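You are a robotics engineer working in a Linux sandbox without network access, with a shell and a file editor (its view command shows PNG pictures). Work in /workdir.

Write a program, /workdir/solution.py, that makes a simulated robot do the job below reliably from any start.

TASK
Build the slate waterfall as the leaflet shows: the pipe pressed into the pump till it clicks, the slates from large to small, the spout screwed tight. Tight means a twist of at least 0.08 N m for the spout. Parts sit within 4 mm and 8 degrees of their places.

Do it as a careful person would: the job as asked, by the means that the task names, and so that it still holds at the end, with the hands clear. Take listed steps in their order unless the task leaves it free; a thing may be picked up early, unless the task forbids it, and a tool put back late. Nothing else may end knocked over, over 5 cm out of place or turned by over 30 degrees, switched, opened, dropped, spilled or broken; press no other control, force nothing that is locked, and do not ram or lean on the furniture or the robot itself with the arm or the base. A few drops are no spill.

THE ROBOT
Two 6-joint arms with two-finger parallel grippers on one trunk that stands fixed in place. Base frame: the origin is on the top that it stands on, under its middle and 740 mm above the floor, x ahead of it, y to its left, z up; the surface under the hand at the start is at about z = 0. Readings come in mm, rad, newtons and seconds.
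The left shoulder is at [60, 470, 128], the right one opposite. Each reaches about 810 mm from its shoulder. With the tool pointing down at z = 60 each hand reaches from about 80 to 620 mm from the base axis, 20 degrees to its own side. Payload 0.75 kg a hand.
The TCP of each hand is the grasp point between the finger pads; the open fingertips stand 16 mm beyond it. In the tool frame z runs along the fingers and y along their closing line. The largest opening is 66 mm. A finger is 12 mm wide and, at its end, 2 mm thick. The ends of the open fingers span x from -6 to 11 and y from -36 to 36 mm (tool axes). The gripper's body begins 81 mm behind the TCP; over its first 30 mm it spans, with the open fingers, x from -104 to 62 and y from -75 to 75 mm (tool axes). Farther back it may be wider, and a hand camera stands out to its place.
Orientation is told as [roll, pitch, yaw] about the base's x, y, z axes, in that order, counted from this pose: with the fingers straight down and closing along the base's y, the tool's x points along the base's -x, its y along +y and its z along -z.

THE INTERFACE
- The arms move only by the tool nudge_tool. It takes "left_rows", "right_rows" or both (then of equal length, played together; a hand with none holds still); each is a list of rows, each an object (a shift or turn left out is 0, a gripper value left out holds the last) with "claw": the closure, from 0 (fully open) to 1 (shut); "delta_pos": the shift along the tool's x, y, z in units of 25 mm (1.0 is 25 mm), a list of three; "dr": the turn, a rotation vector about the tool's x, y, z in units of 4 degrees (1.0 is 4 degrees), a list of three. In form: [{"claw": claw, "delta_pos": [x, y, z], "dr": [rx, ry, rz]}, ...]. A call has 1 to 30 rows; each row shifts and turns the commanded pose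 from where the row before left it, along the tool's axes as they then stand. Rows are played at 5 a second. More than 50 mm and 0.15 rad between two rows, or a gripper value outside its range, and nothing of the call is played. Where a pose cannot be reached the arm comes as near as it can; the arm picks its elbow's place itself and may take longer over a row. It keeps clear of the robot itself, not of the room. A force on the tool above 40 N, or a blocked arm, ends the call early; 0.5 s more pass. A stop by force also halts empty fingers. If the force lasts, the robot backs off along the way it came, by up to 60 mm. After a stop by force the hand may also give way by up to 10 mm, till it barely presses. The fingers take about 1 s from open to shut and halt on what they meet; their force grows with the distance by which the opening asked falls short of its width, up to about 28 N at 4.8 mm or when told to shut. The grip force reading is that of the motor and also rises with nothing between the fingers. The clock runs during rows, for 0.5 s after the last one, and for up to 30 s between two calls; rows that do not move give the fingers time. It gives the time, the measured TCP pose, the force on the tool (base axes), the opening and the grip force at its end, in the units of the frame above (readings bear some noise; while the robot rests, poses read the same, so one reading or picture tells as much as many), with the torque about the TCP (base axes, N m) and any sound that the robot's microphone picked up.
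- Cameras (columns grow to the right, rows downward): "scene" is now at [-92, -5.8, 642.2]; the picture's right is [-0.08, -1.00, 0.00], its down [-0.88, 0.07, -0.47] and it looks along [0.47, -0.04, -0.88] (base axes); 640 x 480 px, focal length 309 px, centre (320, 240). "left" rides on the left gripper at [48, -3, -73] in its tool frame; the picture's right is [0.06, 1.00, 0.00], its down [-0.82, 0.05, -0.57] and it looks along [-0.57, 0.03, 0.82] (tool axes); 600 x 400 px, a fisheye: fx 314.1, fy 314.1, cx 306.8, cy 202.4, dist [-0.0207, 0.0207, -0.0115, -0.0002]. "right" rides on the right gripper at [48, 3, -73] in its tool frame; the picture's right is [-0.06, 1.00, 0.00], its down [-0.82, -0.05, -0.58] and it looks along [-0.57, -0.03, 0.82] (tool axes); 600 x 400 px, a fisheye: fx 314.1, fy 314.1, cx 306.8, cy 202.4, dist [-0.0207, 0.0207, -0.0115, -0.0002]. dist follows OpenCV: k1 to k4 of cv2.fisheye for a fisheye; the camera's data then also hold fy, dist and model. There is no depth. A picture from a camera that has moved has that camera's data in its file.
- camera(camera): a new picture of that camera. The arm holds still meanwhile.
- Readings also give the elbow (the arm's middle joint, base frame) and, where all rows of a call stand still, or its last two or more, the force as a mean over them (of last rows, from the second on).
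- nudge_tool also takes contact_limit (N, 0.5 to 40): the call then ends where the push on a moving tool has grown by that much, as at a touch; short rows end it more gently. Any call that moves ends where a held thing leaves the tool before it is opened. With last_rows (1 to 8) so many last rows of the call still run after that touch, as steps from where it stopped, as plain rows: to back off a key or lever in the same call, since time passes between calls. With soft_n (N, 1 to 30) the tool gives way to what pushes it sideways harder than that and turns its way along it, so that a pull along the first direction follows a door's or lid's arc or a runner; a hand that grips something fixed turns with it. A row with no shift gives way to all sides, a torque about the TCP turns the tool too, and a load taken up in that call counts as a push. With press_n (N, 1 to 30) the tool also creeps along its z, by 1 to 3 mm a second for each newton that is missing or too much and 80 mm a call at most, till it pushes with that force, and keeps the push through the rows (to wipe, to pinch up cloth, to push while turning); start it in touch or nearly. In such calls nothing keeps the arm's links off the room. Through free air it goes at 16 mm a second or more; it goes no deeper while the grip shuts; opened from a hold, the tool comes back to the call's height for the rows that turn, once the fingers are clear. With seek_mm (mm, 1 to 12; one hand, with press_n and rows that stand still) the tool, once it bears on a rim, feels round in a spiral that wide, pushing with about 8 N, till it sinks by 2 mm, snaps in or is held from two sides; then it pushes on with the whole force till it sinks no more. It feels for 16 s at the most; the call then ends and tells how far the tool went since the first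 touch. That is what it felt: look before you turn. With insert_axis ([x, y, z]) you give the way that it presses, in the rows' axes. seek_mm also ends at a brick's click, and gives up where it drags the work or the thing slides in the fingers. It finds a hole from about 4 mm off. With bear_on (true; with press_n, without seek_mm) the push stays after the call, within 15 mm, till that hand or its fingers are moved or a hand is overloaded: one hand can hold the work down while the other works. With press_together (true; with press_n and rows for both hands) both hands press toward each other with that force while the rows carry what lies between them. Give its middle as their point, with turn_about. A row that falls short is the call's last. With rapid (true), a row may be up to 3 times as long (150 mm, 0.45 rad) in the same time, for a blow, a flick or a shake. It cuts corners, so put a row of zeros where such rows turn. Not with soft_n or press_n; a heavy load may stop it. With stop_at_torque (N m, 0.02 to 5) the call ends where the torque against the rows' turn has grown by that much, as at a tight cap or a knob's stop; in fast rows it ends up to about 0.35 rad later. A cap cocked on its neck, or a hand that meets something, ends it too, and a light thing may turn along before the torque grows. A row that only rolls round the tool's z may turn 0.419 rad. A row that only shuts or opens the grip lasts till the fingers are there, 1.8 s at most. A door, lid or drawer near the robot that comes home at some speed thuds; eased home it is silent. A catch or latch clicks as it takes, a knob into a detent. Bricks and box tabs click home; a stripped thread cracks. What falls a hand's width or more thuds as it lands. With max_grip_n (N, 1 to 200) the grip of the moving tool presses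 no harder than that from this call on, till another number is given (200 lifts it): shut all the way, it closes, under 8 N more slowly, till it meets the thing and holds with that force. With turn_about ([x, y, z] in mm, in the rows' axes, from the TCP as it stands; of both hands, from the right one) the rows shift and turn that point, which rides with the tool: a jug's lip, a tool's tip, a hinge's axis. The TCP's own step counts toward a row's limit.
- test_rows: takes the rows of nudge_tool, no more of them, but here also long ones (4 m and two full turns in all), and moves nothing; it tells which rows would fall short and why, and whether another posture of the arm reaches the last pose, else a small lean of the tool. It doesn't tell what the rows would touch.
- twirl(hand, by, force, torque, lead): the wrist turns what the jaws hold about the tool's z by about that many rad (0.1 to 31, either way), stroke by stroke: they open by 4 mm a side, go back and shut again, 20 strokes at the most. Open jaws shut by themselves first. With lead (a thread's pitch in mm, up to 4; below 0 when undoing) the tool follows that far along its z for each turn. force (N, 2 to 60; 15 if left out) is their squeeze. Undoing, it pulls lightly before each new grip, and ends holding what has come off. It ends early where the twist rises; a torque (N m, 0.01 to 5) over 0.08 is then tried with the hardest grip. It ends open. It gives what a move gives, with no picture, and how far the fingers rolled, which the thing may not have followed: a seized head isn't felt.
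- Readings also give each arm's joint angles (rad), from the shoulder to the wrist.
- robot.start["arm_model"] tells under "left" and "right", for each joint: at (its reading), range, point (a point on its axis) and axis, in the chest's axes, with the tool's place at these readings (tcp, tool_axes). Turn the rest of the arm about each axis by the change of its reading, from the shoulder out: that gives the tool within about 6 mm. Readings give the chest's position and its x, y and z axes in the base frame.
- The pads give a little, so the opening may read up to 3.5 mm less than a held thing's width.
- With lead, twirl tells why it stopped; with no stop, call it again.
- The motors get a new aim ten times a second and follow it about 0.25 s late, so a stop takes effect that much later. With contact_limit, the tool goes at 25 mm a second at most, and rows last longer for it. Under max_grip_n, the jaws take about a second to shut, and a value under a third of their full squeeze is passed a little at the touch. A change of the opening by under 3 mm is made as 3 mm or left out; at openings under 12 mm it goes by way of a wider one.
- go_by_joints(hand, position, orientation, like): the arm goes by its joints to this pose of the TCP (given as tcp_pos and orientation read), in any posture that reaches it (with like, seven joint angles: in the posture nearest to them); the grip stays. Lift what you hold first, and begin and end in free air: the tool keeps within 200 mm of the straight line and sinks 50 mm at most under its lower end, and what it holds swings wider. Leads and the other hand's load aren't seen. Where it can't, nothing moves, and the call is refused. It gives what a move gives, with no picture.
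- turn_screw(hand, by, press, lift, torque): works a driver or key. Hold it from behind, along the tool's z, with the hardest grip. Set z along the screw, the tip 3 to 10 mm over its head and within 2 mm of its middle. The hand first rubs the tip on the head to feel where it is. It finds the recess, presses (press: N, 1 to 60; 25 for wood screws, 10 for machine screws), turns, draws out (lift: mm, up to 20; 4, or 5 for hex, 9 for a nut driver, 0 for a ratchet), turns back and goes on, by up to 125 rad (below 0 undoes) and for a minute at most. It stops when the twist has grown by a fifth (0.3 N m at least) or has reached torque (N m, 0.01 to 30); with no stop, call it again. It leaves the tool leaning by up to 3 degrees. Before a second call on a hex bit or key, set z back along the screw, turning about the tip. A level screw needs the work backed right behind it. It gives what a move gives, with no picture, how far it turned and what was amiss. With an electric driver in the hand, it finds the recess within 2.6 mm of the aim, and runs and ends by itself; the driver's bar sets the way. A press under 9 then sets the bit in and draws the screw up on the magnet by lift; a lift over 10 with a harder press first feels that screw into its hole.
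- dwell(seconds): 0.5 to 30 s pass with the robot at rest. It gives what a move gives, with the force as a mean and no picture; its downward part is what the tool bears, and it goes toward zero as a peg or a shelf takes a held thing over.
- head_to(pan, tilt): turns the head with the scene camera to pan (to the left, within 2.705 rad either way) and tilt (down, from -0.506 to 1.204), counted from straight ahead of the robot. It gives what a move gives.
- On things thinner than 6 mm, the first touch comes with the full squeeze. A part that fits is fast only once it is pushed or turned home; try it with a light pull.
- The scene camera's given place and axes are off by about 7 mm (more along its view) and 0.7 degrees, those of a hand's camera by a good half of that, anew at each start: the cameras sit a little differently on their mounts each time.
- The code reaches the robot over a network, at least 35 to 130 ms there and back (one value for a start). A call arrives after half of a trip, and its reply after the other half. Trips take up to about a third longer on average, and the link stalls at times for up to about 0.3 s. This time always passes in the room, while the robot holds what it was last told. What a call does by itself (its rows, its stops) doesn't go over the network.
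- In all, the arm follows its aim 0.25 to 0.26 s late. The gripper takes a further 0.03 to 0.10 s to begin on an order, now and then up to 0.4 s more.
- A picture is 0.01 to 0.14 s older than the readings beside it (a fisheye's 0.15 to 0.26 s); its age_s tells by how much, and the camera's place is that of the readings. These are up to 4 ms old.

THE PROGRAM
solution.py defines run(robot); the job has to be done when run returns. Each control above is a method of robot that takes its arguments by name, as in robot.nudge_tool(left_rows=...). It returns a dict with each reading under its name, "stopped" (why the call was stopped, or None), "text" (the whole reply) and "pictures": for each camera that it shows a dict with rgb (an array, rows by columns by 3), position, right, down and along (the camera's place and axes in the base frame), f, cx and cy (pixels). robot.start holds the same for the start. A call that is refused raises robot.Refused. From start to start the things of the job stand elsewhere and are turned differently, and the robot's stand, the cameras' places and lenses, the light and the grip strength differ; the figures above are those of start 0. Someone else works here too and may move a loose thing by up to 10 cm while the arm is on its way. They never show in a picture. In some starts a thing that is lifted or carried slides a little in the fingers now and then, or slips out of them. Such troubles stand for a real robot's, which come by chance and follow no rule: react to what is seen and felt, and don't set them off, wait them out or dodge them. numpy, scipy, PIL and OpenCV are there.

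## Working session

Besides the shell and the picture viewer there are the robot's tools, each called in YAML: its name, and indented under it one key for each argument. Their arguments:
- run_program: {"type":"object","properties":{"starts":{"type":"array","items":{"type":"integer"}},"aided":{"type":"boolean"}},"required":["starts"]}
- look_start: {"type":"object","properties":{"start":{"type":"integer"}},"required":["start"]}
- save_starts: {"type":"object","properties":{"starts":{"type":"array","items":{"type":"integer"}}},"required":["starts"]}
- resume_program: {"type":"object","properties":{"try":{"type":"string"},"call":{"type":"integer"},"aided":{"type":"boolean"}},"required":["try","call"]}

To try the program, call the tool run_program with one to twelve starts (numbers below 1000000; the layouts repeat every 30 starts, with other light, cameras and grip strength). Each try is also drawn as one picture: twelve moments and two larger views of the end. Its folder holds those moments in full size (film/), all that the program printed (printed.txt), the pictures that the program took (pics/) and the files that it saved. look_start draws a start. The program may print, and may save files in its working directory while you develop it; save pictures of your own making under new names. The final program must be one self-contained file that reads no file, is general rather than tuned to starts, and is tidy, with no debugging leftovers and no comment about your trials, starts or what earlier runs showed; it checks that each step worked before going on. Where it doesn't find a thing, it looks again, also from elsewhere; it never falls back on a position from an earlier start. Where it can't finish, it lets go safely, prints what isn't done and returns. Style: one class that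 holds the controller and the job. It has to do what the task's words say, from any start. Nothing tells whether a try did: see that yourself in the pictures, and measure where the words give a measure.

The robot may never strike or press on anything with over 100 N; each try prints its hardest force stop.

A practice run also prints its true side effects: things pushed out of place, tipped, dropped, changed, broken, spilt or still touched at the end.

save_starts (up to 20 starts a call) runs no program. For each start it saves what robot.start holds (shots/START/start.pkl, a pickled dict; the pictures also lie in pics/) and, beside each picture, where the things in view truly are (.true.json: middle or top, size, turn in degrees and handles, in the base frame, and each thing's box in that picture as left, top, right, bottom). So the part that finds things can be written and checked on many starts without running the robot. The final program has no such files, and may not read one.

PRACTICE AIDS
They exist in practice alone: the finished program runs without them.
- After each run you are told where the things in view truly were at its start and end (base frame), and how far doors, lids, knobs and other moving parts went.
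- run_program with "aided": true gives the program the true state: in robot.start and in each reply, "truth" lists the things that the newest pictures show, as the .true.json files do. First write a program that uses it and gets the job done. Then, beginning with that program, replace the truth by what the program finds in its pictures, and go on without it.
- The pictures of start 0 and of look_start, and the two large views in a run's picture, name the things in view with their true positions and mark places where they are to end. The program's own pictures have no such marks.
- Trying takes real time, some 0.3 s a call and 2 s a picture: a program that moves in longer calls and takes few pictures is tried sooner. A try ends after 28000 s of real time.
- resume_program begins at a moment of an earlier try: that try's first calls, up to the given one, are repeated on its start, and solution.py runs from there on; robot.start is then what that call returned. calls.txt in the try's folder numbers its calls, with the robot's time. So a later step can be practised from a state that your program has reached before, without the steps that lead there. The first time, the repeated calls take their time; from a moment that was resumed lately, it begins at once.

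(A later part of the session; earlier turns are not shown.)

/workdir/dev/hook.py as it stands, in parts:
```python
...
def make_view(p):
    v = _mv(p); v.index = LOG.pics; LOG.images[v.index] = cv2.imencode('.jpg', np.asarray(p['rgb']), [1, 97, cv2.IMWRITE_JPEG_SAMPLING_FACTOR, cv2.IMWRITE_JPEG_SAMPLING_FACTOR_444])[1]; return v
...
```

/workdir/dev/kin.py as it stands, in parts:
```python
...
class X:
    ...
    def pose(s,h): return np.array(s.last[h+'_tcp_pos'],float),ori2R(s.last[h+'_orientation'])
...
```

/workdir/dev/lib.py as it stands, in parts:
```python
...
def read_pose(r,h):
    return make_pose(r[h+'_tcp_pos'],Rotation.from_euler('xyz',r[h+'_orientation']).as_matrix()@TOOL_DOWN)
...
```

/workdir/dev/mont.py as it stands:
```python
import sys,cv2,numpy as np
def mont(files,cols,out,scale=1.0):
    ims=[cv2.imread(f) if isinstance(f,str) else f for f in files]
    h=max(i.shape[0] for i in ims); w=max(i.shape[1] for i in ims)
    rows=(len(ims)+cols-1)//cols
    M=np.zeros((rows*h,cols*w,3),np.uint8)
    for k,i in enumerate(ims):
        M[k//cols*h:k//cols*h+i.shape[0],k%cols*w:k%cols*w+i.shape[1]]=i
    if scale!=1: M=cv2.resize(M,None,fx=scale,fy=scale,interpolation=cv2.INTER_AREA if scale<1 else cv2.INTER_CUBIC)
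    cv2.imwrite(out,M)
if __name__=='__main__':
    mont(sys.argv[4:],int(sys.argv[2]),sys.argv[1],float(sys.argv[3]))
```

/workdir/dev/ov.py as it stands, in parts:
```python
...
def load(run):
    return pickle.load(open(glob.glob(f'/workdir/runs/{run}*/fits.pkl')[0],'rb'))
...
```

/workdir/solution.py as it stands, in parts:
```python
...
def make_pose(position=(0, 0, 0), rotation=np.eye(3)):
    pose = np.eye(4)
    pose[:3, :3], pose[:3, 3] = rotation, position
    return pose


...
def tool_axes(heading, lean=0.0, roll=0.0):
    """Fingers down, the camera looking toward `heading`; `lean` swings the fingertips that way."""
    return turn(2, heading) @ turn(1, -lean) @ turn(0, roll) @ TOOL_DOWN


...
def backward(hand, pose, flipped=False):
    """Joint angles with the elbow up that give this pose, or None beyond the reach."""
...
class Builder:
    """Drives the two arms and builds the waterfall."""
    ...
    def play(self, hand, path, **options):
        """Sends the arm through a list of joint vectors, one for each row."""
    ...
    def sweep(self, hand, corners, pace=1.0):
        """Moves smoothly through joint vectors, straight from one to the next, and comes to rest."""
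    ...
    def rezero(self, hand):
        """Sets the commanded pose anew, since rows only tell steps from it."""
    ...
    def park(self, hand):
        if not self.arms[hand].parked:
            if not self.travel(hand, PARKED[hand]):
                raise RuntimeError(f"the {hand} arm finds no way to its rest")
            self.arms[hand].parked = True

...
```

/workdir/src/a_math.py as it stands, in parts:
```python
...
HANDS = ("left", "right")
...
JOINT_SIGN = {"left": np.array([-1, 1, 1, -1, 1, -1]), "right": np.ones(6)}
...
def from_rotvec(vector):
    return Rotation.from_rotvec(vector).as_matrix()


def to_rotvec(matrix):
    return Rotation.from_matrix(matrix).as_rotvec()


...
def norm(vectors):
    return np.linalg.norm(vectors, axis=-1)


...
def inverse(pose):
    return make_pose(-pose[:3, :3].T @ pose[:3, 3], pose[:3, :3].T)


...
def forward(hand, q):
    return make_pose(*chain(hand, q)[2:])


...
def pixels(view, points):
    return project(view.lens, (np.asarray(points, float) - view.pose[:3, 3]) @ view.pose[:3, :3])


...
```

```bash
cd /workdir && python3 - <<'E'
import pickle,glob,numpy as np
np.set_printoptions(precision=1,suppress=True,linewidth=220,sign=' ',floatmode='fixed')
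S=pickle.load(open(glob.glob('runs/022*/steps.pkl')[0],'rb'))
f=lambda v:' '.join('%5.1f'%x for x in v)
print('   t | want-q0 (3)        | lag before          | dq  (6)                            | lag after (6)')
for s in S[7:24]+S[31:55]:
    print('%4.0f'%s['t'],'|',f((s['wanted']-s['q0'])[:3]*1e3),'|',f((s['aim']-s['q0'])[:3]*1e3),'|',f((s['q']-s['q0'])*1e3),'|',f((s['aim']-s['q'])*1e3),'|',f(s['miss']))
E
```

```text
   t | want-q0 (3)        | lag before          | dq  (6)                            | lag after (6)
 124 |   0.2  16.0  15.7 |   7.6  13.5  16.4 |   1.8  21.1  17.5   2.6 -24.0  -9.8 |   5.8  -7.7  -1.2   6.4  -3.9  -6.4 |  -0.5   2.4  -3.3
 125 |  -1.6   3.3   5.8 |   6.5  -2.6   0.1 |   1.4   6.8   4.3   6.0 -15.0 -11.1 |   5.2  -9.4  -4.2   3.5  -3.5  -3.0 |   0.8   1.1  -1.4
 126 |  -2.9   3.7   7.6 |  -6.8  -4.1  -0.1 |  -0.6   3.6   5.4   1.6 -15.3  -3.9 |  -6.2  -7.7  -5.5   4.5  -0.1  -5.6 |   0.3  -0.3   0.3
 127 |  -2.3   6.0   6.9 |  -3.8  -1.7   0.3 |  -0.0   4.4   6.8  -0.6 -13.6  -1.4 |  -3.8  -6.1  -6.5   7.2   4.0  -9.5 |  -0.4  -0.6   0.2
 128 |  -2.3   5.4   2.9 |   6.2  -2.8  -2.2 |   1.4   5.2   5.9   3.0  -6.1  -5.3 |   4.8  -7.9  -8.1   5.6   4.2  -7.5 |   0.4   0.7  -1.2
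 128 |  -3.6   0.2  -3.0 |  -7.2 -11.9  -4.7 |  -0.8   4.0  -2.8  -1.0   7.7  -4.4 |  -6.4 -15.9  -1.9   6.6  -3.5  -3.0 |   0.1   1.8  -2.2
 129 |  -2.8  -3.8  -0.2 |  -4.1 -15.9  -6.9 |  -0.3  -1.5   5.2   1.8 -10.0  -0.7 |  -3.8 -14.4 -12.1   4.8   6.4  -2.4 |  -0.1   1.1  -3.0
 130 |  -2.6  -2.3  -5.4 |  -3.6 -29.3 -13.5 |  -0.2   0.8  -3.0   0.9   8.3   0.3 |  -3.4 -30.1 -10.5   4.0  -1.9  -2.6 |   0.3   2.0  -2.3
 131 |  -2.3  -3.1  -2.4 |  -7.3 -24.6 -15.9 |   0.1  -0.7  -0.5  -1.8  -4.2   1.4 |  -7.4 -23.9 -15.4   5.7   2.3  -4.0 |  -0.1   0.9  -2.1
 132 |  -2.5  -2.4  -1.8 |  -4.3 -33.8 -16.7 |  -0.1   0.4  -3.7  -0.8   3.8  -0.3 |  -4.2 -34.2 -13.0   6.6  -1.5  -3.7 |  -0.1   0.5  -1.3
 132 |  -2.4  -2.8   1.9 |  -4.1 -27.7 -14.4 |   0.2   0.2  -1.1   0.3  -2.5  -1.5 |  -4.3 -27.8 -13.3   6.3   1.0  -2.3 |   0.0  -0.4  -1.1
 133 |  -2.5   1.6   6.2 |  -4.2 -27.7  -2.0 |   0.2  -0.6   0.4   0.3  -2.4  -0.8 |  -4.4 -27.0  -2.4   7.6  -3.6  -5.4 |   0.1  -0.9   2.1
 134 |  -2.8   6.1   8.6 |  -4.4  -0.4   1.7 |  -0.8   7.6   3.5   4.2  -6.4  -7.0 |  -3.6  -8.1  -1.7   4.9  -3.0  -1.8 |   0.2  -0.6   0.3
 135 |  -1.9   2.3   7.7 |  -3.8  -4.5   2.7 |   0.0   1.2   5.3  -0.9  -5.3   0.7 |  -3.9  -5.7  -2.6   7.3  -3.6  -5.7 |  -0.3   0.3   0.7
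 137 |  -3.5   7.8   0.8 |  -8.4   2.8 -15.4 |  -1.8   6.4  -6.4   4.6   7.1  -5.7 |  -6.6  -3.7  -9.0   7.8  -9.6  -7.1 |  -0.2  -0.1   2.1
 138 |  -1.7   6.1  10.2 |  -3.3   6.7  -1.5 |  -2.3   0.1   2.4   7.7  -4.2  -9.4 |  -0.9   6.7  -4.0   1.9 -12.3  -1.7 |   0.0  -0.7   4.9
 166 |   5.1  33.0  18.6 |   8.8  30.5  20.7 |   1.3  31.0  24.4 -14.0 -45.9  15.9 |   7.5  -0.5  -3.7  -2.5  -1.6   3.7 |  -0.9   2.5  -1.2
 190 |  -0.4   0.8   6.1 |   6.7 -11.1   1.7 |   2.8   2.4   3.5   0.7  -9.9  -1.1 |   3.9 -13.6  -1.8   5.0  -4.8  -8.3 |   0.5   0.8  -0.3
 191 |  -3.2   4.4  10.4 |  -6.4  -0.3   3.9 |   0.3   8.5   6.0   4.1 -16.9 -12.1 |  -6.7  -8.8  -2.1   2.7  -1.0  -1.0 |   1.2  -0.5  -0.8
 192 |  -3.5   0.9  10.5 |  -9.1 -12.5   7.5 |  -1.3   1.0   9.8  -0.8 -10.7  -1.2 |  -7.8 -13.5  -2.3   4.9  -0.7  -3.7 |   0.1   0.2  -0.1
 193 |  -2.2   3.1   4.4 |  -5.0  -5.5   0.7 |   0.5   4.2   8.4  -0.5  -5.3   0.9 |  -5.5  -9.7  -7.6   6.3  -2.0  -7.1 |  -0.2   2.2  -2.0
 193 |  -2.7  -1.1  -4.0 |  -5.0 -13.2  -9.7 |  -0.1   1.2  -1.3  -0.0  -0.3  -2.0 |  -4.9 -14.5  -8.3   6.3  -1.7  -5.1 |  -0.2   1.8  -2.2
 194 |  -2.6  -2.4  -2.7 |  -4.9 -14.5 -13.8 |  -1.3  -0.0  -1.1   3.1   3.5  -2.1 |  -3.6 -14.4 -12.6   3.2  -5.1  -3.0 |  -0.1   2.0  -1.7
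 195 |  -1.3  -2.3  -1.5 |  -3.9 -14.4 -18.7 |   0.7   0.9  -3.9  -1.5  -0.8   0.2 |  -4.6 -15.3 -14.8   4.7  -4.3  -3.2 |   0.0   0.7  -1.1
 196 |  -2.0  -3.2   2.3 |  -4.9 -15.3 -17.0 |  -0.6  -0.3  -5.5   1.4  -2.7  -1.4 |  -4.3 -15.1 -11.4   3.2  -1.6  -1.8 |   0.3  -1.8   0.7
 197 |  -1.4  -3.0   7.9 |  -4.5 -15.1  -2.1 |   0.0  -0.4   1.0  -2.1  -3.9   1.6 |  -4.5 -14.7  -3.1   5.3   2.3  -3.4 |  -0.1  -2.3   0.4
 198 |  -1.5  -2.6   6.9 |   4.8 -27.5   4.8 |   0.1   0.2   7.7   5.4  -1.8  -3.4 |   4.7 -27.6  -3.0  -0.1   4.0  -0.1 |   0.7  -0.2  -1.5
 198 |  -1.5   1.1   3.5 |  -9.1 -23.1   3.5 |  -1.2  -0.1   5.8  -1.4  -2.7  -0.3 |  -7.9 -23.0  -2.3   2.4  -1.0  -2.7 |  -0.4   0.9  -0.2
 199 |  -0.4   4.5   1.2 |  -4.2  -4.8  -4.6 |   0.3   2.3   0.5  -1.8  -6.8   0.2 |  -4.5  -7.1  -5.1   5.2  -0.7  -5.4 |  -0.6  -0.1   1.0
 200 |  -0.7   5.6   4.1 |   6.1  -1.3   0.4 |   0.3   9.0   0.8  -0.9  -2.9  -0.2 |   5.8 -10.3  -0.4   7.0  -4.1  -7.6 |  -0.8   0.3  -1.0
 202 |  -1.2   0.8   5.0 |   7.2 -14.6   2.2 |   1.1  -0.2   5.8   2.0 -11.0  -3.3 |   6.1 -14.4  -3.5   3.3   1.8  -5.1 |   0.4   0.1   0.1
 203 |  -2.3   8.0   5.8 |  -8.7  -3.2   3.0 |  -0.6   4.2   5.9   2.8 -10.0  -9.4 |  -8.1  -7.4  -2.9   2.6  -1.0  -0.5 |   0.3   0.1   1.6
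 204 |  -1.7  10.9   6.0 |  -8.8   3.9   2.0 |  -0.8  10.4   5.4   2.5 -14.2  -1.6 |  -8.1  -6.5  -3.4   2.3   0.7  -3.9 |   0.0  -0.3   0.3
 205 |  -0.9   7.8   6.5 |  -4.4   1.0   3.2 |   0.1   9.9   7.1   0.4 -11.1  -4.9 |  -4.6  -8.9  -3.8   4.0  -0.7  -3.9 |  -0.4   0.7  -1.3
 205 |  -1.0   2.4   2.9 |  -4.0  -6.2  -2.1 |  -0.4   5.1  -0.4   1.8   0.1  -0.6 |  -3.6 -11.3  -1.7   3.6  -8.2  -6.3 |  -0.2   1.1  -0.5
 206 |  -0.6   1.9   6.6 |  -3.4  -5.8  -4.5 |  -0.1   1.2  -1.5  -0.9  -8.5  -3.4 |  -3.3  -7.0  -3.0   5.8  -7.1  -5.8 |  -0.4  -1.2   2.3
 207 |  -0.5   5.3  11.3 |   7.3   1.3   3.3 |  -0.5  -0.4   2.9   2.8  -4.2  -2.5 |   7.8   1.7   0.4   4.4 -10.2  -6.3 |  -0.3  -1.2   4.8
 241 |  -1.3  29.5  24.2 |  -8.0  19.8  30.7 |  -9.4  20.0  28.4  -4.1 -43.4  10.7 |   1.4  -0.2   2.3 -10.0  -2.6  17.4 |  -2.1   1.4  -0.5
 242 |   8.3  33.4  21.0 |   0.3  40.4  16.8 |   0.6  34.8  21.6 -16.5 -44.8  40.9 |  -0.3   5.7  -4.8  -7.0  -0.6   4.2 |  -1.2   0.5  -0.9
 243 |   7.8  20.1  18.9 |   6.0  28.8  10.5 |   0.7  26.8  14.5 -15.9 -34.4  30.3 |   5.3   2.0  -3.9  -3.7  -1.6  -2.0 |  -0.3  -0.5  -0.1
 244 |   7.2  14.0  20.9 |   9.5  19.2  14.1 |   3.7  15.5  13.8  -8.4 -29.7  12.5 |   5.8   3.7   0.3  -7.9  -3.8   8.3 |   1.0  -0.1   1.1
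```

```bash
cd /workdir && ls runs; ls runs/01[0-4]*/ | head -60; cat dev/motion_test.py | head -70
```

```text
002_start1
004_start0
005_start0
006_start0
006_start22
006_start27
007_start0
008_start0
009_start0
010_start0
011_start31
011_start33
011_start36
011_start37
011_start38
011_start41
011_start45
011_start49
011_start53
011_start58
012_start1
013_start1
014_start0
014_start20
014_start21
014_start30
015_start60
016_start60
017_start60
018_start60
019_start60
020_start60
021_start60
022_start60
runs/010_start0/:
calls.txt
film
film.png
log.pkl
moves.pkl
pics
printed.txt
solution.py

runs/011_start31/:
calls.txt
film
film.png
log.pkl
moves.pkl
pics
printed.txt
solution.py

runs/011_start33/:
calls.txt
film
film.png
log.pkl
moves.pkl
pics
printed.txt
solution.py

runs/011_start36/:
calls.txt
film
film.png
log.pkl
moves.pkl
pics
printed.txt
solution.py

runs/011_start37/:
calls.txt
film
film.png
log.pkl
moves.pkl
pics
printed.txt
solution.py

runs/011_start38/:
calls.txt
film
film.png
log.pkl
moves.pkl
pics
printed.txt
solution.py

DEADBAND = np.array([7, 12, 12, 9, 9, 8]) * 1e-3
class Job:
    def __init__(s, robot):
        s.robot=robot; s.cal={h:np.zeros(19) for h in HANDS}; s.q={}; s.note(robot.start); s.aim={h:s.q[h].copy() for h in HANDS}
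    def note(s,r):
        s.r=r
        for h in HANDS:
            P=make_pose(r[h+'_tcp_pos'],Rotation.from_euler('xyz',r[h+'_orientation']).as_matrix()@TOOL_DOWN)
            s.q[h]=backward(h,P)
    def play(s,h,Q,**kw):
        rows=[]; last=forward(h,s.aim[h])
        for q in Q:
            P=forward(h,q); d=inverse(last)@P; last=P
            rows.append({'delta_pos':(d[:3,3]/25).tolist(),'dr':(to_rotvec(d[:3,:3])/math.radians(4)).tolist()})
        s.aim[h]=np.array(Q[-1])
        for i in range(0,len(rows),30): s.note(s.robot.nudge_tool(**{h+'_rows':rows[i:i+30]},**kw))
    def go(s,h,q):
        q0=s.aim[h]; n=2
        while True:
            u=np.linspace(0,1,n+1); Q=q0+(q-q0)*(u*u*(3-2*u))[:,None]; p,R=chain(h,Q)[2:]
            if norm(np.diff(p,axis=0)).max()<45 and norm(to_rotvec(R[1:]@R[:-1].transpose(0,2,1))).max()<0.14: break
            n+=1
        s.play(h,Q[1:])
    def sync(s,h):
        P=forward(h,s.aim[h]); t=s.r['time_s']; q0=s.q[h]
        s.note(s.robot.go_by_joints(hand=h,position=P[:3,3].tolist(),orientation=Rotation.from_matrix(P[:3,:3]@TOOL_DOWN).as_euler('xyz').tolist(),like=np.insert(s.aim[h]*JOINT_SIGN[h],2,0).tolist()))
        print('sync dt',round(s.r['time_s']-t,1),'moved',np.round(1000*(s.q[h]-q0),1),'lag',np.round(1000*(s.aim[h]-s.q[h]),1),s.r['stopped'])
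    def step(s,h,P,var):
        q=s.q[h]; nom=backward(h,P); goal=nom.copy(); lag=s.aim[h]-q
        goal[3:]-=lag[3:]
        J=np.stack([(chain(h,goal+1e-4*a)[2]-chain(h,goal)[2])*1e4 for a in np.eye(6)],1)
        goal[:3]+=np.linalg.solve(J[:,:3],P[:3,3]-chain(h,goal)[2])
        way=(goal-q)[:3]; thr=np.array([4e-4,1e-3,1e-3]) if var==0 else np.array([6e-4,2.5e-3,1e-3])
        up=way>thr; dn=way<-thr
        if var>0 and not (up[1] or dn[1]):
            rad=turn(2,q[0])[:,0]; d=goal[1]-q[1]; goal[1]=q[1]
            x=np.linalg.solve(np.array([[rad@J[:,2],rad@J[:,4]],[1,1]]),[rad@J[:,1]*d,d]) if var==2 and abs(rad@J[:,2]-rad@J[:,4])>80 else [rad@J[:,1]*d/(rad@J[:,2]),0]
            goal[2]+=x[0]; nom[4]+=x[1]; way=(goal-q)[:3]; up=way>thr; dn=way<-thr
        hold=np.clip(lag[:3],s.dn*.75+s.up*.25,s.dn*.25+s.up*.75)
        s.play(h,[np.r_[goal[:3]+np.where(up,s.up,np.where(dn,s.dn,hold)),nom[3:]]])
        lag=(s.aim[h]-s.q[h])[:3]; s.up=np.where(up,lag,s.up); s.dn=np.where(dn,lag,s.dn)
        e=forward(h,s.q[h])[:3,3]-P[:3,3]; a=turn(2,-q[0])@e
        print('  err r,t,z',np.round(a,1),'way',np.round(1000*way,1),'lag',np.round(1000*(s.aim[h]-s.q[h]),1),'F',s.r[h+'_contact_force'])
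        return a
def run(robot):
    s=Job(robot); rng=np.random.default_rng(1)
    s.go('right',backward('right',make_pose((250,-490,300),tool_axes(0))))
    h='left'; E={}
    for var in (0,1,2):
      for k,(p,hd,lean) in enumerate([((300,60,200),-1.0,0),((300,60,200),-1.0,.45),((330,0,200),-0.5,.4),((250,200,120),0,.3),((300,60,200),-2,0.2),((380,330,120),1,0)]):
        P=make_pose(p,tool_axes(hd,lean)); s.go(h,backward(h,shifted(P,100*UP))); s.go(h,backward(h,shifted(P,50*UP))); s.sync(h)
        print('target',k,'lag',np.round(1000*(s.aim[h]-s.q[h]),1))
        reach=norm(P[:2,3]-SHOULDER[h][:2])/500
        s.up=np.array([5,-3,3])*1e-3; s.dn=np.array([-5,-25*reach,-3])*1e-3
        E.setdefault(var,[]).append([s.step(h,shifted(P,z*UP),var) for z in (30,22,15,9,4,0,0,0,-5,-15,-30,-45)])
    for var in E:
        a=np.array(E[var]); print(var); print(np.round(np.sqrt((a**2).mean(0)).T,1))
```

```bash
cd /workdir/dev && cat > t31.py <<'E'
from lib import *
for run in ('011_start31','011_start45'):
    L=pickle.load(open(f'/workdir/runs/{run}/log.pkl','rb'))
    M=pickle.load(open(f'/workdir/runs/{run}/moves.pkl','rb'))
    print(type(M),len(M),M[0].keys() if isinstance(M[0],dict) else M[0])
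    D=[]
    for l in L:
        r=l['read']
        for h in HANDS:
            if h+'_tcp_pos' not in r: continue
            qj=np.delete(np.array(r[h+'_joint angles']),2)*JOINT_SIGN[h]; P=read_pose(r,h); d=inverse(forward(h,qj))@P
            D.append(np.r_[d[:3,3],1e3*to_rotvec(d[:3,:3])])
    D=np.array(D); print(D[:6]); print(D.mean(0),D.std(0))
E
python3 t31.py
```

```text
<class 'list'> 54 ('left', array([-0.15, -0.25,  1.61, -0.  ,  1.8 , -0.14]), {'stopped': None, 'time_s': 0.8, 'left_tcp_pos': [332.3, 430.2, 295.8], 'left_orientation': [0.002, 0.017, -0.012], 'left_contact_force': [4.9, -0.4, 3.3], 'left_moment': [0.05, -0.01, -0.01], 'left_grip_width': 66.0, 'left_grip_force': 0.1, 'left_joint angles': [0.145, -0.244, 0.0, 1.607, 0.0, 1.796, 0.133], 'left_elbow': [45.1, 472.1, 434.1], 'right_tcp_pos': [396.2, -469.4, 288.5], 'right_orientation': [-0.005, 0.019, 0.011], 'right_contact_force': [0.3, -0.3, -0.2], 'right_moment': [0.03, 0.01, 0.0], 'right_grip_width': 66.0, 'right_grip_force': 0.0, 'right_joint angles': [0.005, -0.045, 0.0, 1.422, -0.005, 1.784, -0.007], 'right_elbow': [106.1, -470.0, 429.7], "left joints allow a turn about the tool's z of": [3.142, -2.793], 'chest position': [-0.2, 0.1, 128.0], 'chest axes': [[1.0, 0.0, 0.0], [0.0, 1.0, 0.0], [0.0, 0.0, 1.0]], 'head pan, tilt': [0.274, 1.077], 'pictures': {}})
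[[ 0.05 -0.11 -0.02  0.27 -0.91 -2.35]
 [-0.23  0.28 -0.4  -0.83 -1.66 -0.52]
 [-0.16 -0.06 -0.21  0.17 -1.91 -2.34]
 [-0.03  0.19 -0.1  -0.83 -0.66 -0.53]
 [ 0.04  0.04 -0.01  0.17  0.09 -2.35]
 [-0.37  0.16 -0.38 -0.61 -2.65  1.48]]
[-0.1   0.02 -0.11  0.02 -0.74 -0.21] [0.2  0.19 0.3  0.97 0.92 1.19]
<class 'list'> 54 ('left', array([-0.28, -0.3 ,  1.75,  0.  ,  1.71, -0.28]), {'stopped': None, 'time_s': 0.8, 'left_tcp_pos': [310.4, 397.7, 267.5], 'left_orientation': [0.007, 0.024, 0.002], 'left_contact_force': [-3.8, 0.8, -3.2], 'left_moment': [0.01, -0.11, 0.06], 'left_grip_width': 66.0, 'left_grip_force': 0.0, 'left_joint angles': [0.281, -0.302, 0.0, 1.756, 0.0, 1.714, 0.281], 'left_elbow': [29.1, 479.0, 431.9], 'right_tcp_pos': [394.7, -469.3, 201.9], 'right_orientation': [-0.004, 0.019, 0.009], 'right_contact_force': [0.9, -0.4, 0.5], 'right_moment': [0.01, 0.04, 0.0], 'right_grip_width': 66.0, 'right_grip_force': 0.1, 'right_joint angles': [0.003, -0.063, 0.0, 1.733, -0.003, 1.492, -0.005], 'right_elbow': [99.9, -470.0, 430.8], "left joints allow a turn about the tool's z of": [3.316, -2.618], 'chest position': [0.0, 0.1, 127.9], 'chest axes': [[1.0, 0.0, 0.0], [0.0, 1.0, 0.0], [0.0, 0.0, 1.0]], 'head pan, tilt': [0.438, 1.11], 'pictures': {}})
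[[-0.21  0.07 -0.13 -1.28 -0.91 -1.35]
 [-0.05  0.03 -0.56  1.3  -2.44  2.01]
 [-0.13  0.18 -0.22 -1.39  0.1  -1.35]
 [-0.18 -0.01  0.12 -0.91  1.54  2.  ]
 [ 0.08  0.18  0.28 -1.39  0.1  -1.35]
 [-0.54  0.12 -0.07 -0.61 -1.44  0.  ]]
[-0.11 -0.02 -0.09 -0.15 -0.86  0.08] [0.22 0.17 0.21 0.95 1.01 1.37]
```

```bash
cd /workdir/dev && cat > t31.py <<'E'
from lib import *
for run in ('011_start31','011_start45','010_start0'):
    M=pickle.load(open(f'/workdir/runs/{run}/moves.pkl','rb'))
    D=[]
    for h,q,r in M:
        qj=np.delete(np.array(r[h+'_joint angles']),2)*JOINT_SIGN[h]; P=read_pose(r,h); d=inverse(forward(h,qj))@P
        D.append(np.r_[d[:3,3],1e3*to_rotvec(d[:3,:3])])
    D=np.array(D); print(D.mean(0),D.std(0))
E
python3 t31.py; sed -n 1,40p ../runs/013*/printed.txt | cut -c1-200
```

```text
[-0.1   0.05 -0.01 -0.18 -0.75  0.27] [0.28 0.23 0.26 1.08 1.05 1.29]
[-0.06 -0.03 -0.07 -0.15 -0.72  0.03] [0.27 0.19 0.22 0.78 1.06 1.36]
[-0.16 -0.   -0.11 -0.06 -1.    0.76] [0.28 0.27 0.3  0.83 1.18 1.05]
sync dt 0.8 moved [-0.1 -5.  26.8 -5.8 -8.  -0.7] lag [ -3.8 -25.5  -0.3  -0.7  -4.3   3. ] None
target 0 lag [ -3.8 -25.5  -0.3  -0.7  -4.3   3. ]
  err r,t,z [ 1.   0.7 -6. ] way [ -4.  -45.3 100.4] lag [ -7.  -35.7   2.    0.7  -4.5   1.4] F [5.1, -7.9, 2.6]
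  err r,t,z [-0.  -0.2  1.1] way [ -1.5 -18.1  35.9] lag [ -6.3 -33.8   2.6   0.   -4.1   2.5] F [5.0, -7.9, 2.5]
  err r,t,z [0.  0.4 1.7] way [ 0.5 -2.7 31.6] lag [  5.3 -32.6   6.4  -3.   -6.6   1.9] F [3.5, -6.1, 2.7]
  err r,t,z [ 0.  -0.7  0.1] way [-0.9 -0.5 26.6] lag [ -4.8 -24.4   5.5  -2.9  -5.2   2.4] F [2.3, -4.8, 3.6]
  err r,t,z [ 0.6 -1.   0.6] way [ 1.5 -2.  20.3] lag [  7.  -34.9  11.2  -1.9  -8.2   0.8] F [3.3, -5.5, 2.6]
  err r,t,z [-0.8  0.1 -2.9] way [ 2.1 -2.  18.6] lag [  6.7 -36.4   3.8  -1.5  -5.9   0.3] F [3.5, -8.3, 2.3]
  err r,t,z [-1.2 -0.3 -0.7] way [-0.2 -2.8 -5.3] lag [  2.9 -33.5 -10.    2.3  -4.8  -0.1] F [1.0, -3.0, -1.3]
  err r,t,z [ 0.7  1.  -3.6] way [ 0.7  2.3 -6. ] lag [  4.6 -11.4  -8.7   2.5  -5.4   0.1] F [-3.6, 4.6, -2.1]
  err r,t,z [-0.2  1.3 -0.5] way [-2.1 -9.4 19.6] lag [ -6.5 -33.8   2.6   0.2  -5.2   0.3] F [5.1, -6.7, 2.3]
  err r,t,z [-0.2  1.   0.2] way [-2.7 -1.9 34.7] lag [ -8.6 -35.6   6.1   0.3 -10.4  -1.1] F [3.2, -7.1, 1.0]
  err r,t,z [-0.4 -0.8 -3. ] way [-2.   1.2 48.8] lag [-6.8 -7.9 -9.5  0.2  4.8 -0.3] F [2.5, -1.8, 1.5]
  err r,t,z [-0.2 -0.5  4. ] way [ 1.7 -1.5 42.4] lag [  5.8 -29.5  -5.7  -0.4   0.7  -0.8] F [3.2, -6.4, 0.9]
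sync dt 0.8 moved [ 0.7 -1.9  5.1  0.6 -3.2 -1.5] lag [ -5.1 -23.9 -13.9  -0.3   4.7  -2. ] None
target 1 lag [ -5.1 -23.9 -13.9  -0.3   4.7  -2. ]
  err r,t,z [-1.9  2.  -4.5] way [ -5.2 -25.6  56. ] lag [ -9.7 -30.    1.8   0.9  -8.1  -4.4] F [4.1, -4.9, 1.4]
  err r,t,z [ 0.7 -1.6  2. ] way [-4.3  0.3 14.6] lag [ -4.8 -22.    5.4  -3.4  -7.4  -2.5] F [2.1, -2.8, 1.7]
  err r,t,z [ 0.2  0.8 -4.2] way [ 3.3  2.6 25.2] lag [ 2.9 -7.9 -0.9 -2.4 -1.3 -3.8] F [0.0, -0.2, 1.7]
  err r,t,z [0.4 0.7 0.1] way [-1.7 -5.4 15.7] lag [ -7.5 -30.8   0.3   0.9  -0.7  -2.1] F [2.3, -4.8, 2.1]
  err r,t,z [-0.   0.1  1. ] way [-1.5  0.8 15.9] lag [ -9.5 -23.    0.3   5.9   0.   -5.3] F [2.5, -2.6, 1.6]
  err r,t,z [-1.7  0.2 -1.8] way [-0.3  3.4 11.7] lag [-6.4 -4.6 -9.3  4.6  3.4 -6. ] F [0.5, -0.2, 1.5]
  err r,t,z [-3.1  0.4 -4.4] way [-0.4  2.  -7.2] lag [-9.9 -7.1 -9.1  3.4 -7.3 -1.7] F [-0.9, 3.3, -1.4]
  err r,t,z [-1.8 -0.7 -3.9] way [ -0.9   1.6 -13.5] lag [ -7.6  -5.7 -22.6   1.   -0.2  -1.1] F [-2.5, 4.4, -1.8]
  err r,t,z [-0.7 -1.2  1.7] way [1.5 1.  5.3] lag [  4.3 -11.4  -2.9   4.6 -11.8  -3.6] F [0.0, -0.3, 0.7]
  err r,t,z [ 1.2 -0.9  1.4] way [ 2.5 10.3 25.1] lag [ 6.3 -3.3 -4.3  4.3 -2.6 -5.8] F [0.5, -0.8, 2.3]
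  err r,t,z [ 0.6 -0.1 -0.6] way [ 1.9  9.1 42.6] lag [ 6.1 -3.7 -6.9  5.5  4.5 -8.4] F [0.0, -1.3, 1.8]
  err r,t,z [-0.2  0.1  0.8] way [ 0.2  9.6 37.1] lag [ 4.2 -3.  -4.9 -0.   0.6 -0.2] F [0.5, -1.3, 2.0]
sync dt 0.7 moved [ 0.1 -4.7  9.3 -0.4 -7.2 -0.9] lag [ -4.3 -32.9  -8.1   4.8   5.   -7.6] None
target 2 lag [ -4.3 -32.9  -8.1   4.8   5.   -7.6]
  err r,t,z [-1.4  1.1 -5. ] way [ -2.5 -51.3  89.3] lag [ -7.2 -38.4   9.1   6.1 -12.4  -8.9] F [3.4, -7.8, 3.2]
  err r,t,z [-1.   0.6 -0.3] way [-2.  -6.6 23.3] lag [ -8.6 -30.9  -4.5   6.7  -2.3  -5.4] F [3.9, -7.7, 1.9]
  err r,t,z [-0.1 -1.4  1.3] way [-1.1 -0.3 23.3] lag [ -4.7 -23.1  -2.1   2.9  -5.4  -5.8] F [2.6, -6.1, 2.8]
  err r,t,z [-0.4 -0.5  0.7] way [ 2.6  0.7 22.7] lag [  5.2 -23.4   1.5   5.1 -11.  -10.6] F [2.5, -5.6, 2.1]
  err r,t,z [-0.5 -0.1 -5. ] way [ 0.8  1.4 16.7] lag [  6.2  -0.8 -18.9   1.7   5.9  -1.7] F [0.3, -1.0, 2.2]
  err r,t,z [-0.5  0.6  2.9] way [ 0.2 -6.2  8.8] lag [  2.4 -29.2 -12.    2.4  -2.3  -2. ] F [2.2, -6.0, 0.3]
  err r,t,z [-0.1 -0.5 -0.4] way [-1.1  5.6 -0.3] lag [-3.4 -2.3 -8.3  1.6 -5.1  2.5] F [0.4, 1.4, 1.0]
  err r,t,z [-1.3 -0.6 -1.8] way [ 0.9 -0.1 -1. ] lag [  7.2 -10.6 -11.2   2.5 -11.3   0.9] F [-3.0, 6.2, -2.2]
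  err r,t,z [ 2.7 -0.6  3.6] way [ 1.1  1.  10.3] lag [ 8.9 -9.8 -4.7  0.2 -4.1  2.6] F [2.0, -1.8, 2.2]
  err r,t,z [ 0.   0.1 -0.3] way [ 1.1 -2.2 46.5] lag [  8.1 -30.4  -3.2   2.   -5.5  -3.6] F [4.4, -7.9, 0.8]
```

```bash
cd /workdir && cat > dev/exp1.py <<'E'
np.set_printoptions(precision=1, suppress=True, linewidth=200)
def run(robot):
    B = Builder(robot); h = "left"; arm = B.arms[h]; B.park("right")
    f = lambda v: ' '.join('%5.1f' % x for x in v)
    out = []
    for mode in ("rows", "joints"):
        q0 = backward(h, make_pose((180, 20, 200), tool_axes(-1.3, 0.4)))
        B.sweep(h, [q0 + (0, -0.1, 0, 0, 0, 0)]); B.sweep(h, [q0]); B.rezero(h)
        print(mode)
        def go(q):
            before = arm.q.copy(); d = q - arm.aim
            if mode == "rows": B.play(h, [q])
            else: arm.aim = q; B.rezero(h)
            print(f(d[:5] * 1e3), '|', f((arm.q - before) * 1e3), '|', f((arm.aim - arm.q) * 1e3))
        for k in range(2): go(arm.aim.copy())
        for k in range(8): go(arm.aim + np.array([0, 4, 0, 0, 0, 0]) * 1e-3)
        for k in range(8): go(arm.aim + np.array([3, 4, 4, 0, -8, 0]) * 1e-3)
E
cat src/[a-z]_*.py dev/exp1.py > solution.py
```

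```text
(no output)
```

run_program:
  starts: [60]
  aided: true

```text
start 60: the program ran to its end; ended at 45 s after 43 calls; force stops 0; side effects: none; picture: runs/023_start60/film.png
truly, at the start (base frame, mm): waterfall basin middle [178.0, 9.0, 28.0], turned 2.0 degrees; cordless pump middle [396.0, 75.0, 17.0], turned -100.0 degrees; filter jacket middle [35.0, 168.0, 13.0], turned -119.0 degrees; basin deck middle [334.0, 295.0, 11.0], turned -90.0 degrees; largest slate middle [189.0, -203.0, 5.0], turned -84.0 degrees; spacer middle [347.0, -129.0, 7.0], turned -92.0 degrees; large slate middle [414.0, -182.0, 5.0], turned -84.0 degrees; spacer middle [355.0, -453.0, 7.0], turned 47.0 degrees; middle slate middle [386.0, -47.0, 5.0], turned 47.0 degrees; spacer middle [357.0, -303.0, 7.0], turned -123.0 degrees; small slate middle [31.0, -131.0, 5.0], turned -117.0 degrees; spacer middle [438.0, -363.0, 7.0], turned -86.0 degrees; smallest slate middle [276.0, -313.0, 5.0], turned 160.0 degrees; plant cup middle [161.0, -342.0, 33.0], turned -166.0 degrees; plant cup middle [349.0, -509.0, 33.0], turned -8.0 degrees; riser pipe middle [158.0, 322.0, 84.0], turned -101.0 degrees
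truly, at the end (base frame, mm): waterfall basin middle [178.0, 9.0, 28.0], turned 2.0 degrees; cordless pump middle [396.0, 75.0, 17.0], turned -100.0 degrees; filter jacket middle [35.0, 168.0, 13.0], turned -119.0 degrees; basin deck middle [334.0, 295.0, 11.0], turned -90.0 degrees; largest slate middle [189.0, -203.0, 5.0], turned -84.0 degrees; spacer middle [347.0, -129.0, 7.0], turned -92.0 degrees; large slate middle [414.0, -182.0, 5.0], turned -84.0 degrees; spacer middle [355.0, -453.0, 7.0], turned 47.0 degrees; middle slate middle [386.0, -47.0, 5.0], turned 47.0 degrees; spacer middle [357.0, -303.0, 7.0], turned -123.0 degrees; small slate middle [31.0, -131.0, 5.0], turned -117.0 degrees; spacer middle [438.0, -363.0, 7.0], turned -86.0 degrees; smallest slate middle [276.0, -313.0, 5.0], turned 160.0 degrees; plant cup middle [161.0, -342.0, 33.0], turned -166.0 degrees; plant cup middle [349.0, -509.0, 33.0], turned -8.0 degrees; riser pipe middle [158.0, 322.0, 84.0], turned -101.0 degrees
 5.5 -10.3  -4.5 |   8.1  -7.1  -2.3  -2.3  -2.7   2.5
  3.0   4.0   4.0   0.0  -8.0 |   4.3   3.3   4.9  -0.5  -6.2   1.5 |   6.8  -6.4  -3.2  -1.7  -4.5   1.0
  3.0   4.0   4.0   0.0  -8.0 |   1.1   2.5   6.3   0.5 -10.7  -1.2 |   8.7  -4.9  -5.4  -2.2  -1.7   2.2
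  3.0   4.0   4.0   0.0  -8.0 |   7.4   7.4   0.6  -5.8  -3.1   5.3 |   4.3  -8.3  -2.1   3.6  -6.6  -3.1
  3.0   4.0   4.0   0.0  -8.0 |  -1.0   0.8   5.6   5.2 -11.3  -3.8 |   8.3  -5.0  -3.7  -1.7  -3.3   0.7
  3.0   4.0   4.0   0.0  -8.0 |   3.6   2.6   7.7  -0.2 -10.3   0.6 |   7.7  -3.6  -7.4  -1.5  -1.0   0.1
joints
  0.0   0.0   0.0   0.0   0.0 |  -0.1  -0.9   1.3   0.1  -2.4  -0.1 |  -3.7  -3.4 -19.1  -2.7   5.5   2.7
  0.0   0.0   0.0   0.0   0.0 |   0.0   0.0   0.0   0.0   0.0   0.0 |  -3.7  -3.4 -19.1  -2.7   5.5   2.7
  0.0   4.0   0.0   0.0   0.0 |  -0.8   5.2  -1.9  -5.5   2.6   2.0 |  -2.9  -4.6 -17.2   2.9   2.9   0.7
  0.0   4.0   0.0   0.0   0.0 |   0.9   4.4  -2.0   0.7   2.6   0.5 |  -3.8  -5.0 -15.2   2.2   0.3   0.1
  0.0   4.0   0.0   0.0   0.0 |   0.2   3.9   0.3   3.3  -0.2  -1.5 |  -4.0  -4.9 -15.6  -1.1   0.4   1.6
  0.0   4.0   0.0   0.0   0.0 |  -0.4   3.3   1.7  -6.5  -2.0   4.8 |  -3.7  -4.2 -17.3   5.4   2.5  -3.1
  0.0   4.0   0.0   0.0   0.0 |  -0.2   4.0  -1.4   4.6   2.5  -2.5 |  -3.5  -4.1 -15.9   0.7  -0.0  -0.6
  0.0   4.0   0.0   0.0   0.0 |  -0.5   3.2   0.6   2.5  -1.8  -1.7 |  -3.0  -3.3 -16.5  -1.8   1.8   1.1
  0.0   4.0   0.0   0.0   0.0 |   0.9   4.2  -1.0  -7.7  -1.3   5.7 |  -3.9  -3.5 -15.5   6.0   3.1  -4.6
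  0.0   4.0   0.0   0.0   0.0 |  -0.8   6.5  -1.1   4.4   8.7  -2.0 |  -3.1  -6.0 -14.4   1.6  -5.5  -2.5
  3.0   4.0   4.0   0.0  -8.0 |  -0.1   4.4   0.1   0.5  -8.5  -1.3 |  -0.0  -6.4 -10.6   1.1  -5.0  -1.3
  3.0   4.0   4.0   0.0  -8.0 |   0.5   2.4   0.5  -0.9  -8.9   2.8 |   2.5  -4.8  -7.1   2.0  -4.1  -4.0
  3.0   4.0   4.0   0.0  -8.0 |   0.4   4.5   2.2   1.8 -10.8   0.3 |   5.1  -5.3  -5.3   0.2  -1.3  -4.3
  3.0   4.0   4.0   0.0  -8.0 |   0.1   2.9   5.0   0.4  -9.9  -1.1 |   8.0  -4.2  -6.3  -0.3   0.6  -3.2
  3.0   4.0   4.0   0.0  -8.0 |   5.3   9.1   0.3  -1.7  -4.5  -0.8 |   5.8  -9.4  -2.7   1.4  -2.9  -2.5
  3.0   4.0   4.0   0.0  -8.0 |   2.5   0.6   5.8   1.9 -11.4   0.3 |   6.3  -6.0  -4.4  -0.4   0.4  -2.8
  3.0   4.0   4.0   0.0  -8.0 |   1.2   2.1   4.0  -1.3  -6.1   3.7 |   8.1  -4.1  -4.4   0.9  -1.5  -6.5
  3.0   4.0   4.0   0.0  -8.0 |   4.0   7.6   3.7  -0.4  -4.2  -4.5 |   7.0  -7.6  -4.1   1.3  -5.3  -2.0
```

```bash
cd /workdir && cat > dev/exp1.py <<'E'
np.set_printoptions(precision=1, suppress=True, linewidth=200)
import pickle
_note = Builder.note
def note(s, r):
    s.r = r; return _note(s, r)
Builder.note = note
def run(robot):
    B = Builder(robot); h = "left"; arm = B.arms[h]; B.park("right")
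    out = []
    q0 = backward(h, make_pose((180, 20, 200), tool_axes(-1.3, 0.4)))
    B.sweep(h, [q0 + (0, -0.1, 0, 0, 0, 0)]); B.sweep(h, [q0]); B.rezero(h)
    for k in range(14):
        B.play(h, [arm.aim + np.array([0, 4, 0, 0, 0, 0] if k < 7 else [3, 4, 4, 0, -8, 0]) * 1e-3]); r1 = B.r
        r2 = B.note(robot.dwell(seconds=0.5)); r3 = robot.camera(camera=h)
        out.append((arm.aim, r1, r2, r3))
    pickle.dump((out, arm.mount), open("exp.pkl", "wb"))
E
cat src/[a-z]_*.py dev/exp1.py > solution.py
```

```text
(no output)
```

run_program:
  starts: [60]

```text
start 60: the program ran to its end; ended at 39 s after 46 calls; force stops 0; side effects: none; picture: runs/024_start60/film.png
truly, at the start (base frame, mm): waterfall basin middle [178.0, 9.0, 28.0], turned 2.0 degrees; cordless pump middle [396.0, 75.0, 17.0], turned -100.0 degrees; filter jacket middle [35.0, 168.0, 13.0], turned -119.0 degrees; basin deck middle [334.0, 295.0, 11.0], turned -90.0 degrees; largest slate middle [189.0, -203.0, 5.0], turned -84.0 degrees; spacer middle [347.0, -129.0, 7.0], turned -92.0 degrees; large slate middle [414.0, -182.0, 5.0], turned -84.0 degrees; spacer middle [355.0, -453.0, 7.0], turned 47.0 degrees; middle slate middle [386.0, -47.0, 5.0], turned 47.0 degrees; spacer middle [357.0, -303.0, 7.0], turned -123.0 degrees; small slate middle [31.0, -131.0, 5.0], turned -117.0 degrees; spacer middle [438.0, -363.0, 7.0], turned -86.0 degrees; smallest slate middle [276.0, -313.0, 5.0], turned 160.0 degrees; plant cup middle [161.0, -342.0, 33.0], turned -166.0 degrees; plant cup middle [349.0, -509.0, 33.0], turned -8.0 degrees; riser pipe middle [158.0, 322.0, 84.0], turned -101.0 degrees
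truly, at the end (base frame, mm): waterfall basin middle [178.0, 9.0, 28.0], turned 2.0 degrees; cordless pump middle [396.0, 75.0, 17.0], turned -100.0 degrees; filter jacket middle [35.0, 168.0, 13.0], turned -119.0 degrees; basin deck middle [334.0, 295.0, 11.0], turned -90.0 degrees; largest slate middle [189.0, -203.0, 5.0], turned -84.0 degrees; spacer middle [347.0, -129.0, 7.0], turned -92.0 degrees; large slate middle [414.0, -182.0, 5.0], turned -84.0 degrees; spacer middle [355.0, -453.0, 7.0], turned 47.0 degrees; middle slate middle [386.0, -47.0, 5.0], turned 47.0 degrees; spacer middle [357.0, -303.0, 7.0], turned -123.0 degrees; small slate middle [31.0, -131.0, 5.0], turned -117.0 degrees; spacer middle [438.0, -363.0, 7.0], turned -86.0 degrees; smallest slate middle [276.0, -313.0, 5.0], turned 160.0 degrees; plant cup middle [161.0, -342.0, 33.0], turned -166.0 degrees; plant cup middle [349.0, -509.0, 33.0], turned -8.0 degrees; riser pipe middle [158.0, 322.0, 84.0], turned -101.0 degrees
```

```bash
cd /workdir/dev && cat > t32.py <<'E'
from lib import *
out,mount=pickle.load(open(glob.glob('/workdir/runs/024*/exp.pkl')[0],'rb'))
h='left'; f = lambda v: ' '.join('%5.1f' % x for x in v*1e3)
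print(out[0][3].keys())
for aim,r1,r2,r3 in out:
    c=lambda r:np.delete(np.array(r[h+'_joint angles']),2)*JOINT_SIGN[h]
    cam=backward(h,make_view(r3['pictures'][h]).pose@inverse(mount))
    print(f(aim-c(r1)),'|',f(aim-backward(h,read_pose(r1,h))),'|',f(aim-backward(h,read_pose(r2,h))),'|',f(aim-cam))
E
python3 t32.py
```

```text
dict_keys(['stopped', 'text', 'taken', 'pictures'])
 -0.2  -7.7  -8.4   0.5  -4.3  -0.0 |  -0.6  -8.3  -6.4   0.5  -4.4  -0.7 |  -0.6  -8.3  -6.4   0.5  -4.4  -0.7 |  -0.4  -7.7  -7.4  -1.0  -6.2  -1.1
 -0.2  -3.7  -8.4   0.5  -1.3  -0.0 |  -0.5  -4.2  -7.2   0.5  -0.6  -0.6 |  -0.5  -4.0  -8.1   0.5   0.1  -0.6 |  -0.4  -4.1  -7.8  -0.7  -2.2  -1.1
 -0.2  -6.7  -8.4   2.5   0.7  -0.0 |  -0.6  -6.2 -10.5   2.5   2.8  -0.8 |  -0.6  -6.3 -11.1   2.5   3.4  -0.8 |  -0.2  -6.9  -9.3   1.5  -1.3  -1.1
 -0.2  -4.7  -8.4   2.5   0.7  -0.0 |  -0.6  -5.1  -8.6   2.5   1.7  -0.8 |  -0.7  -4.9  -9.6   2.5   2.5  -0.8 |  -0.3  -4.9  -8.7   1.6  -1.4  -0.8
 -0.2  -5.7  -8.4  -3.5   0.7  -2.0 |  -0.3  -4.9 -10.4  -3.2   2.3  -0.4 |  -0.9  -5.8  -9.1  -1.8  -0.1  -1.7 |  -0.6  -5.6  -9.2  -3.1  -2.1  -1.4
 -0.2  -6.7 -10.4  -1.5  -2.3  -2.0 |  -1.0  -6.5 -10.0  -1.4  -1.6  -0.1 |  -0.7  -6.4 -10.4  -1.5  -1.2   0.2 |  -0.7  -7.0  -9.4  -1.5  -4.9  -1.7
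 -0.2  -2.7 -10.4  -1.5  -1.3  -0.0 |  -0.9  -2.3 -11.0  -1.0   1.3  -1.1 |  -0.8  -4.2  -8.8  -1.4  -2.0   0.2 |  -0.6  -3.3 -10.0  -1.6  -3.0  -1.5
  2.8  -2.7  -7.4   0.5  -0.3  -2.0 |   1.8  -3.2  -8.8   1.0   1.0  -1.4 |   1.8  -3.1 -10.0   1.0   2.1  -1.4 |   2.8  -3.5  -8.5  -0.3  -1.5  -1.3
  4.8  -5.7  -9.4   2.5  -1.3  -4.0 |   5.0  -4.2  -9.6   1.7  -0.2  -3.5 |   4.1  -6.6  -8.4   2.1  -2.9  -4.5 |   5.3  -6.1  -8.6   0.1  -5.1  -3.9
  7.8  -8.7  -5.4   2.5  -7.3  -4.0 |   7.1  -6.8  -6.7   1.3  -5.5  -2.2 |   6.7  -7.4  -6.6   1.5  -5.0  -2.7 |   6.4  -7.6  -5.9   1.2  -8.8  -4.1
  5.8  -7.7  -1.4   2.5  -8.3  -4.0 |   5.1  -9.0  -0.9   4.5  -8.0  -5.7 |   5.9  -8.9  -2.9  -0.6  -4.2  -2.2 |   6.0  -8.6  -3.6  -0.2  -6.4  -4.1
  8.8  -7.7  -2.4   0.5  -4.3  -4.0 |   8.5  -5.3  -4.5   0.7  -2.2  -3.2 |   8.7  -6.4  -3.5  -0.6  -4.1  -2.4 |   8.1  -6.4  -3.7  -0.4  -6.0  -4.2
  7.8  -8.7  -0.4   0.5  -5.3  -4.0 |   8.9  -7.3  -2.2  -1.1  -2.6  -0.9 |   7.0  -8.1  -2.3  -0.3  -3.6  -3.2 |   7.2  -8.0  -1.5  -0.4  -6.7  -3.7
  3.8  -6.7  -3.4   2.5  -3.3  -5.0 |   5.5  -6.8  -2.5   1.0  -2.6  -1.5 |   4.3  -6.8  -4.3  -1.2  -0.9  -3.3 |   4.6  -7.6  -3.2  -2.0  -4.6  -3.7
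```

```bash
cd /workdir/dev && cat > t32.py <<'E'
from lib import *
out,mount=pickle.load(open(glob.glob('/workdir/runs/024*/exp.pkl')[0],'rb'))
h='left'; f = lambda v: ' '.join('%5.1f' % x for x in v)
V=[make_view(o[3]['pictures'][h]) for o in out]
# true relative rotation between consecutive pictures from tracked features
from scipy.optimize import least_squares
def rays(l,uv):
    K=np.array([[l.fx,0,l.cx],[0,l.fy,l.cy],[0,0,1]]); p=cv2.fisheye.undistortPoints(uv.reshape(-1,1,2).astype(float),K,l.dist).reshape(-1,2); return np.c_[p,np.ones(len(p))]
g=[np.uint8(v.rgb.mean(2)) for v in V]
for k in range(1,len(V)):
    a,b=V[k-1],V[k]
    p=cv2.goodFeaturesToTrack(g[k-1],300,0.01,8); p2,st,_=cv2.calcOpticalFlowPyrLK(g[k-1],g[k],p,None)
    p,p2=p[:,0],p2[:,0]
    d=rays(a.lens,p)@a.pose[:3,:3].T; ok=(d[:,2]<-0.3)&(st[:,0]>0)&(norm(p2-p)>0.3)
    X=a.pose[:3,3]+d*((20-a.pose[2,3])/d[:,2:3]); X,p2=X[ok],p2[ok]
    def res(x):
        return (pixels(Record(lens=b.lens,pose=make_pose(b.pose[:3,3],from_rotvec(x*1e-3)@b.pose[:3,:3])),X)-p2).ravel()
    r=least_squares(res,np.zeros(3),loss='cauchy',f_scale=.2)
    cmd=to_rotvec(forward(h,out[k][0])[:3,:3]@forward(h,out[k-1][0])[:3,:3].T)*1e3
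    rd=to_rotvec(b.pose[:3,:3]@a.pose[:3,:3].T)*1e3
    print(ok.sum(),'cmd',f(cmd),'read',f(rd),'true',f(rd+r.x),'err',f(r.x), np.median(abs(r.fun)).round(2))
E
python3 t32.py
```

```text
161 cmd   3.9   1.0   0.0 read  -3.1  -0.5   0.1 true  -2.7  -0.5   0.1 err   0.3  -0.0  -0.0 0.1
170 cmd   3.9   1.0   0.0 read   6.5   4.0   0.1 true   6.2   3.2   0.3 err  -0.2  -0.8   0.2 0.22
156 cmd   3.9   1.0  -0.0 read   1.4   0.6   0.4 true   1.9   0.2  -0.2 err   0.5  -0.4  -0.6 0.16
160 cmd   3.9   1.0   0.0 read   6.9  -3.2  -1.0 true   6.6  -3.7  -1.1 err  -0.4  -0.5  -0.1 0.2
168 cmd   3.9   1.0   0.0 read   7.7   3.5   0.1 true   7.6   2.8   0.1 err  -0.2  -0.7  -0.0 0.24
144 cmd   3.9   1.0   0.0 read  -1.0  -0.3   0.0 true  -1.1   0.2  -0.2 err  -0.1   0.4  -0.2 0.32
140 cmd  -0.0   0.0   3.0 read  -3.0   0.6  -0.1 true  -2.4   0.6   0.2 err   0.6  -0.0   0.3 0.19
167 cmd  -0.0   0.0   3.0 read   6.1   1.1  -1.8 true   5.5   1.9  -2.1 err  -0.7   0.7  -0.3 0.23
169 cmd  -0.0   0.0   3.0 read   2.2   1.6   1.8 true   1.8   1.1   1.4 err  -0.4  -0.5  -0.4 0.19
151 cmd  -0.0   0.0   3.0 read  -3.2  -2.2   3.2 true  -3.3  -2.7   2.7 err  -0.1  -0.4  -0.5 0.2
152 cmd  -0.0   0.0   3.0 read  -2.4  -0.9   0.7 true  -2.3  -0.3  -0.1 err   0.1   0.6  -0.8 0.14
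160 cmd  -0.0   0.0   3.0 read   0.1   0.2   4.3 true   0.5  -0.5   3.7 err   0.4  -0.7  -0.7 0.33
172 cmd  -0.0   0.0   3.0 read  -0.5  -1.6   5.2 true  -0.1  -2.6   4.6 err   0.4  -0.9  -0.6 0.62
```

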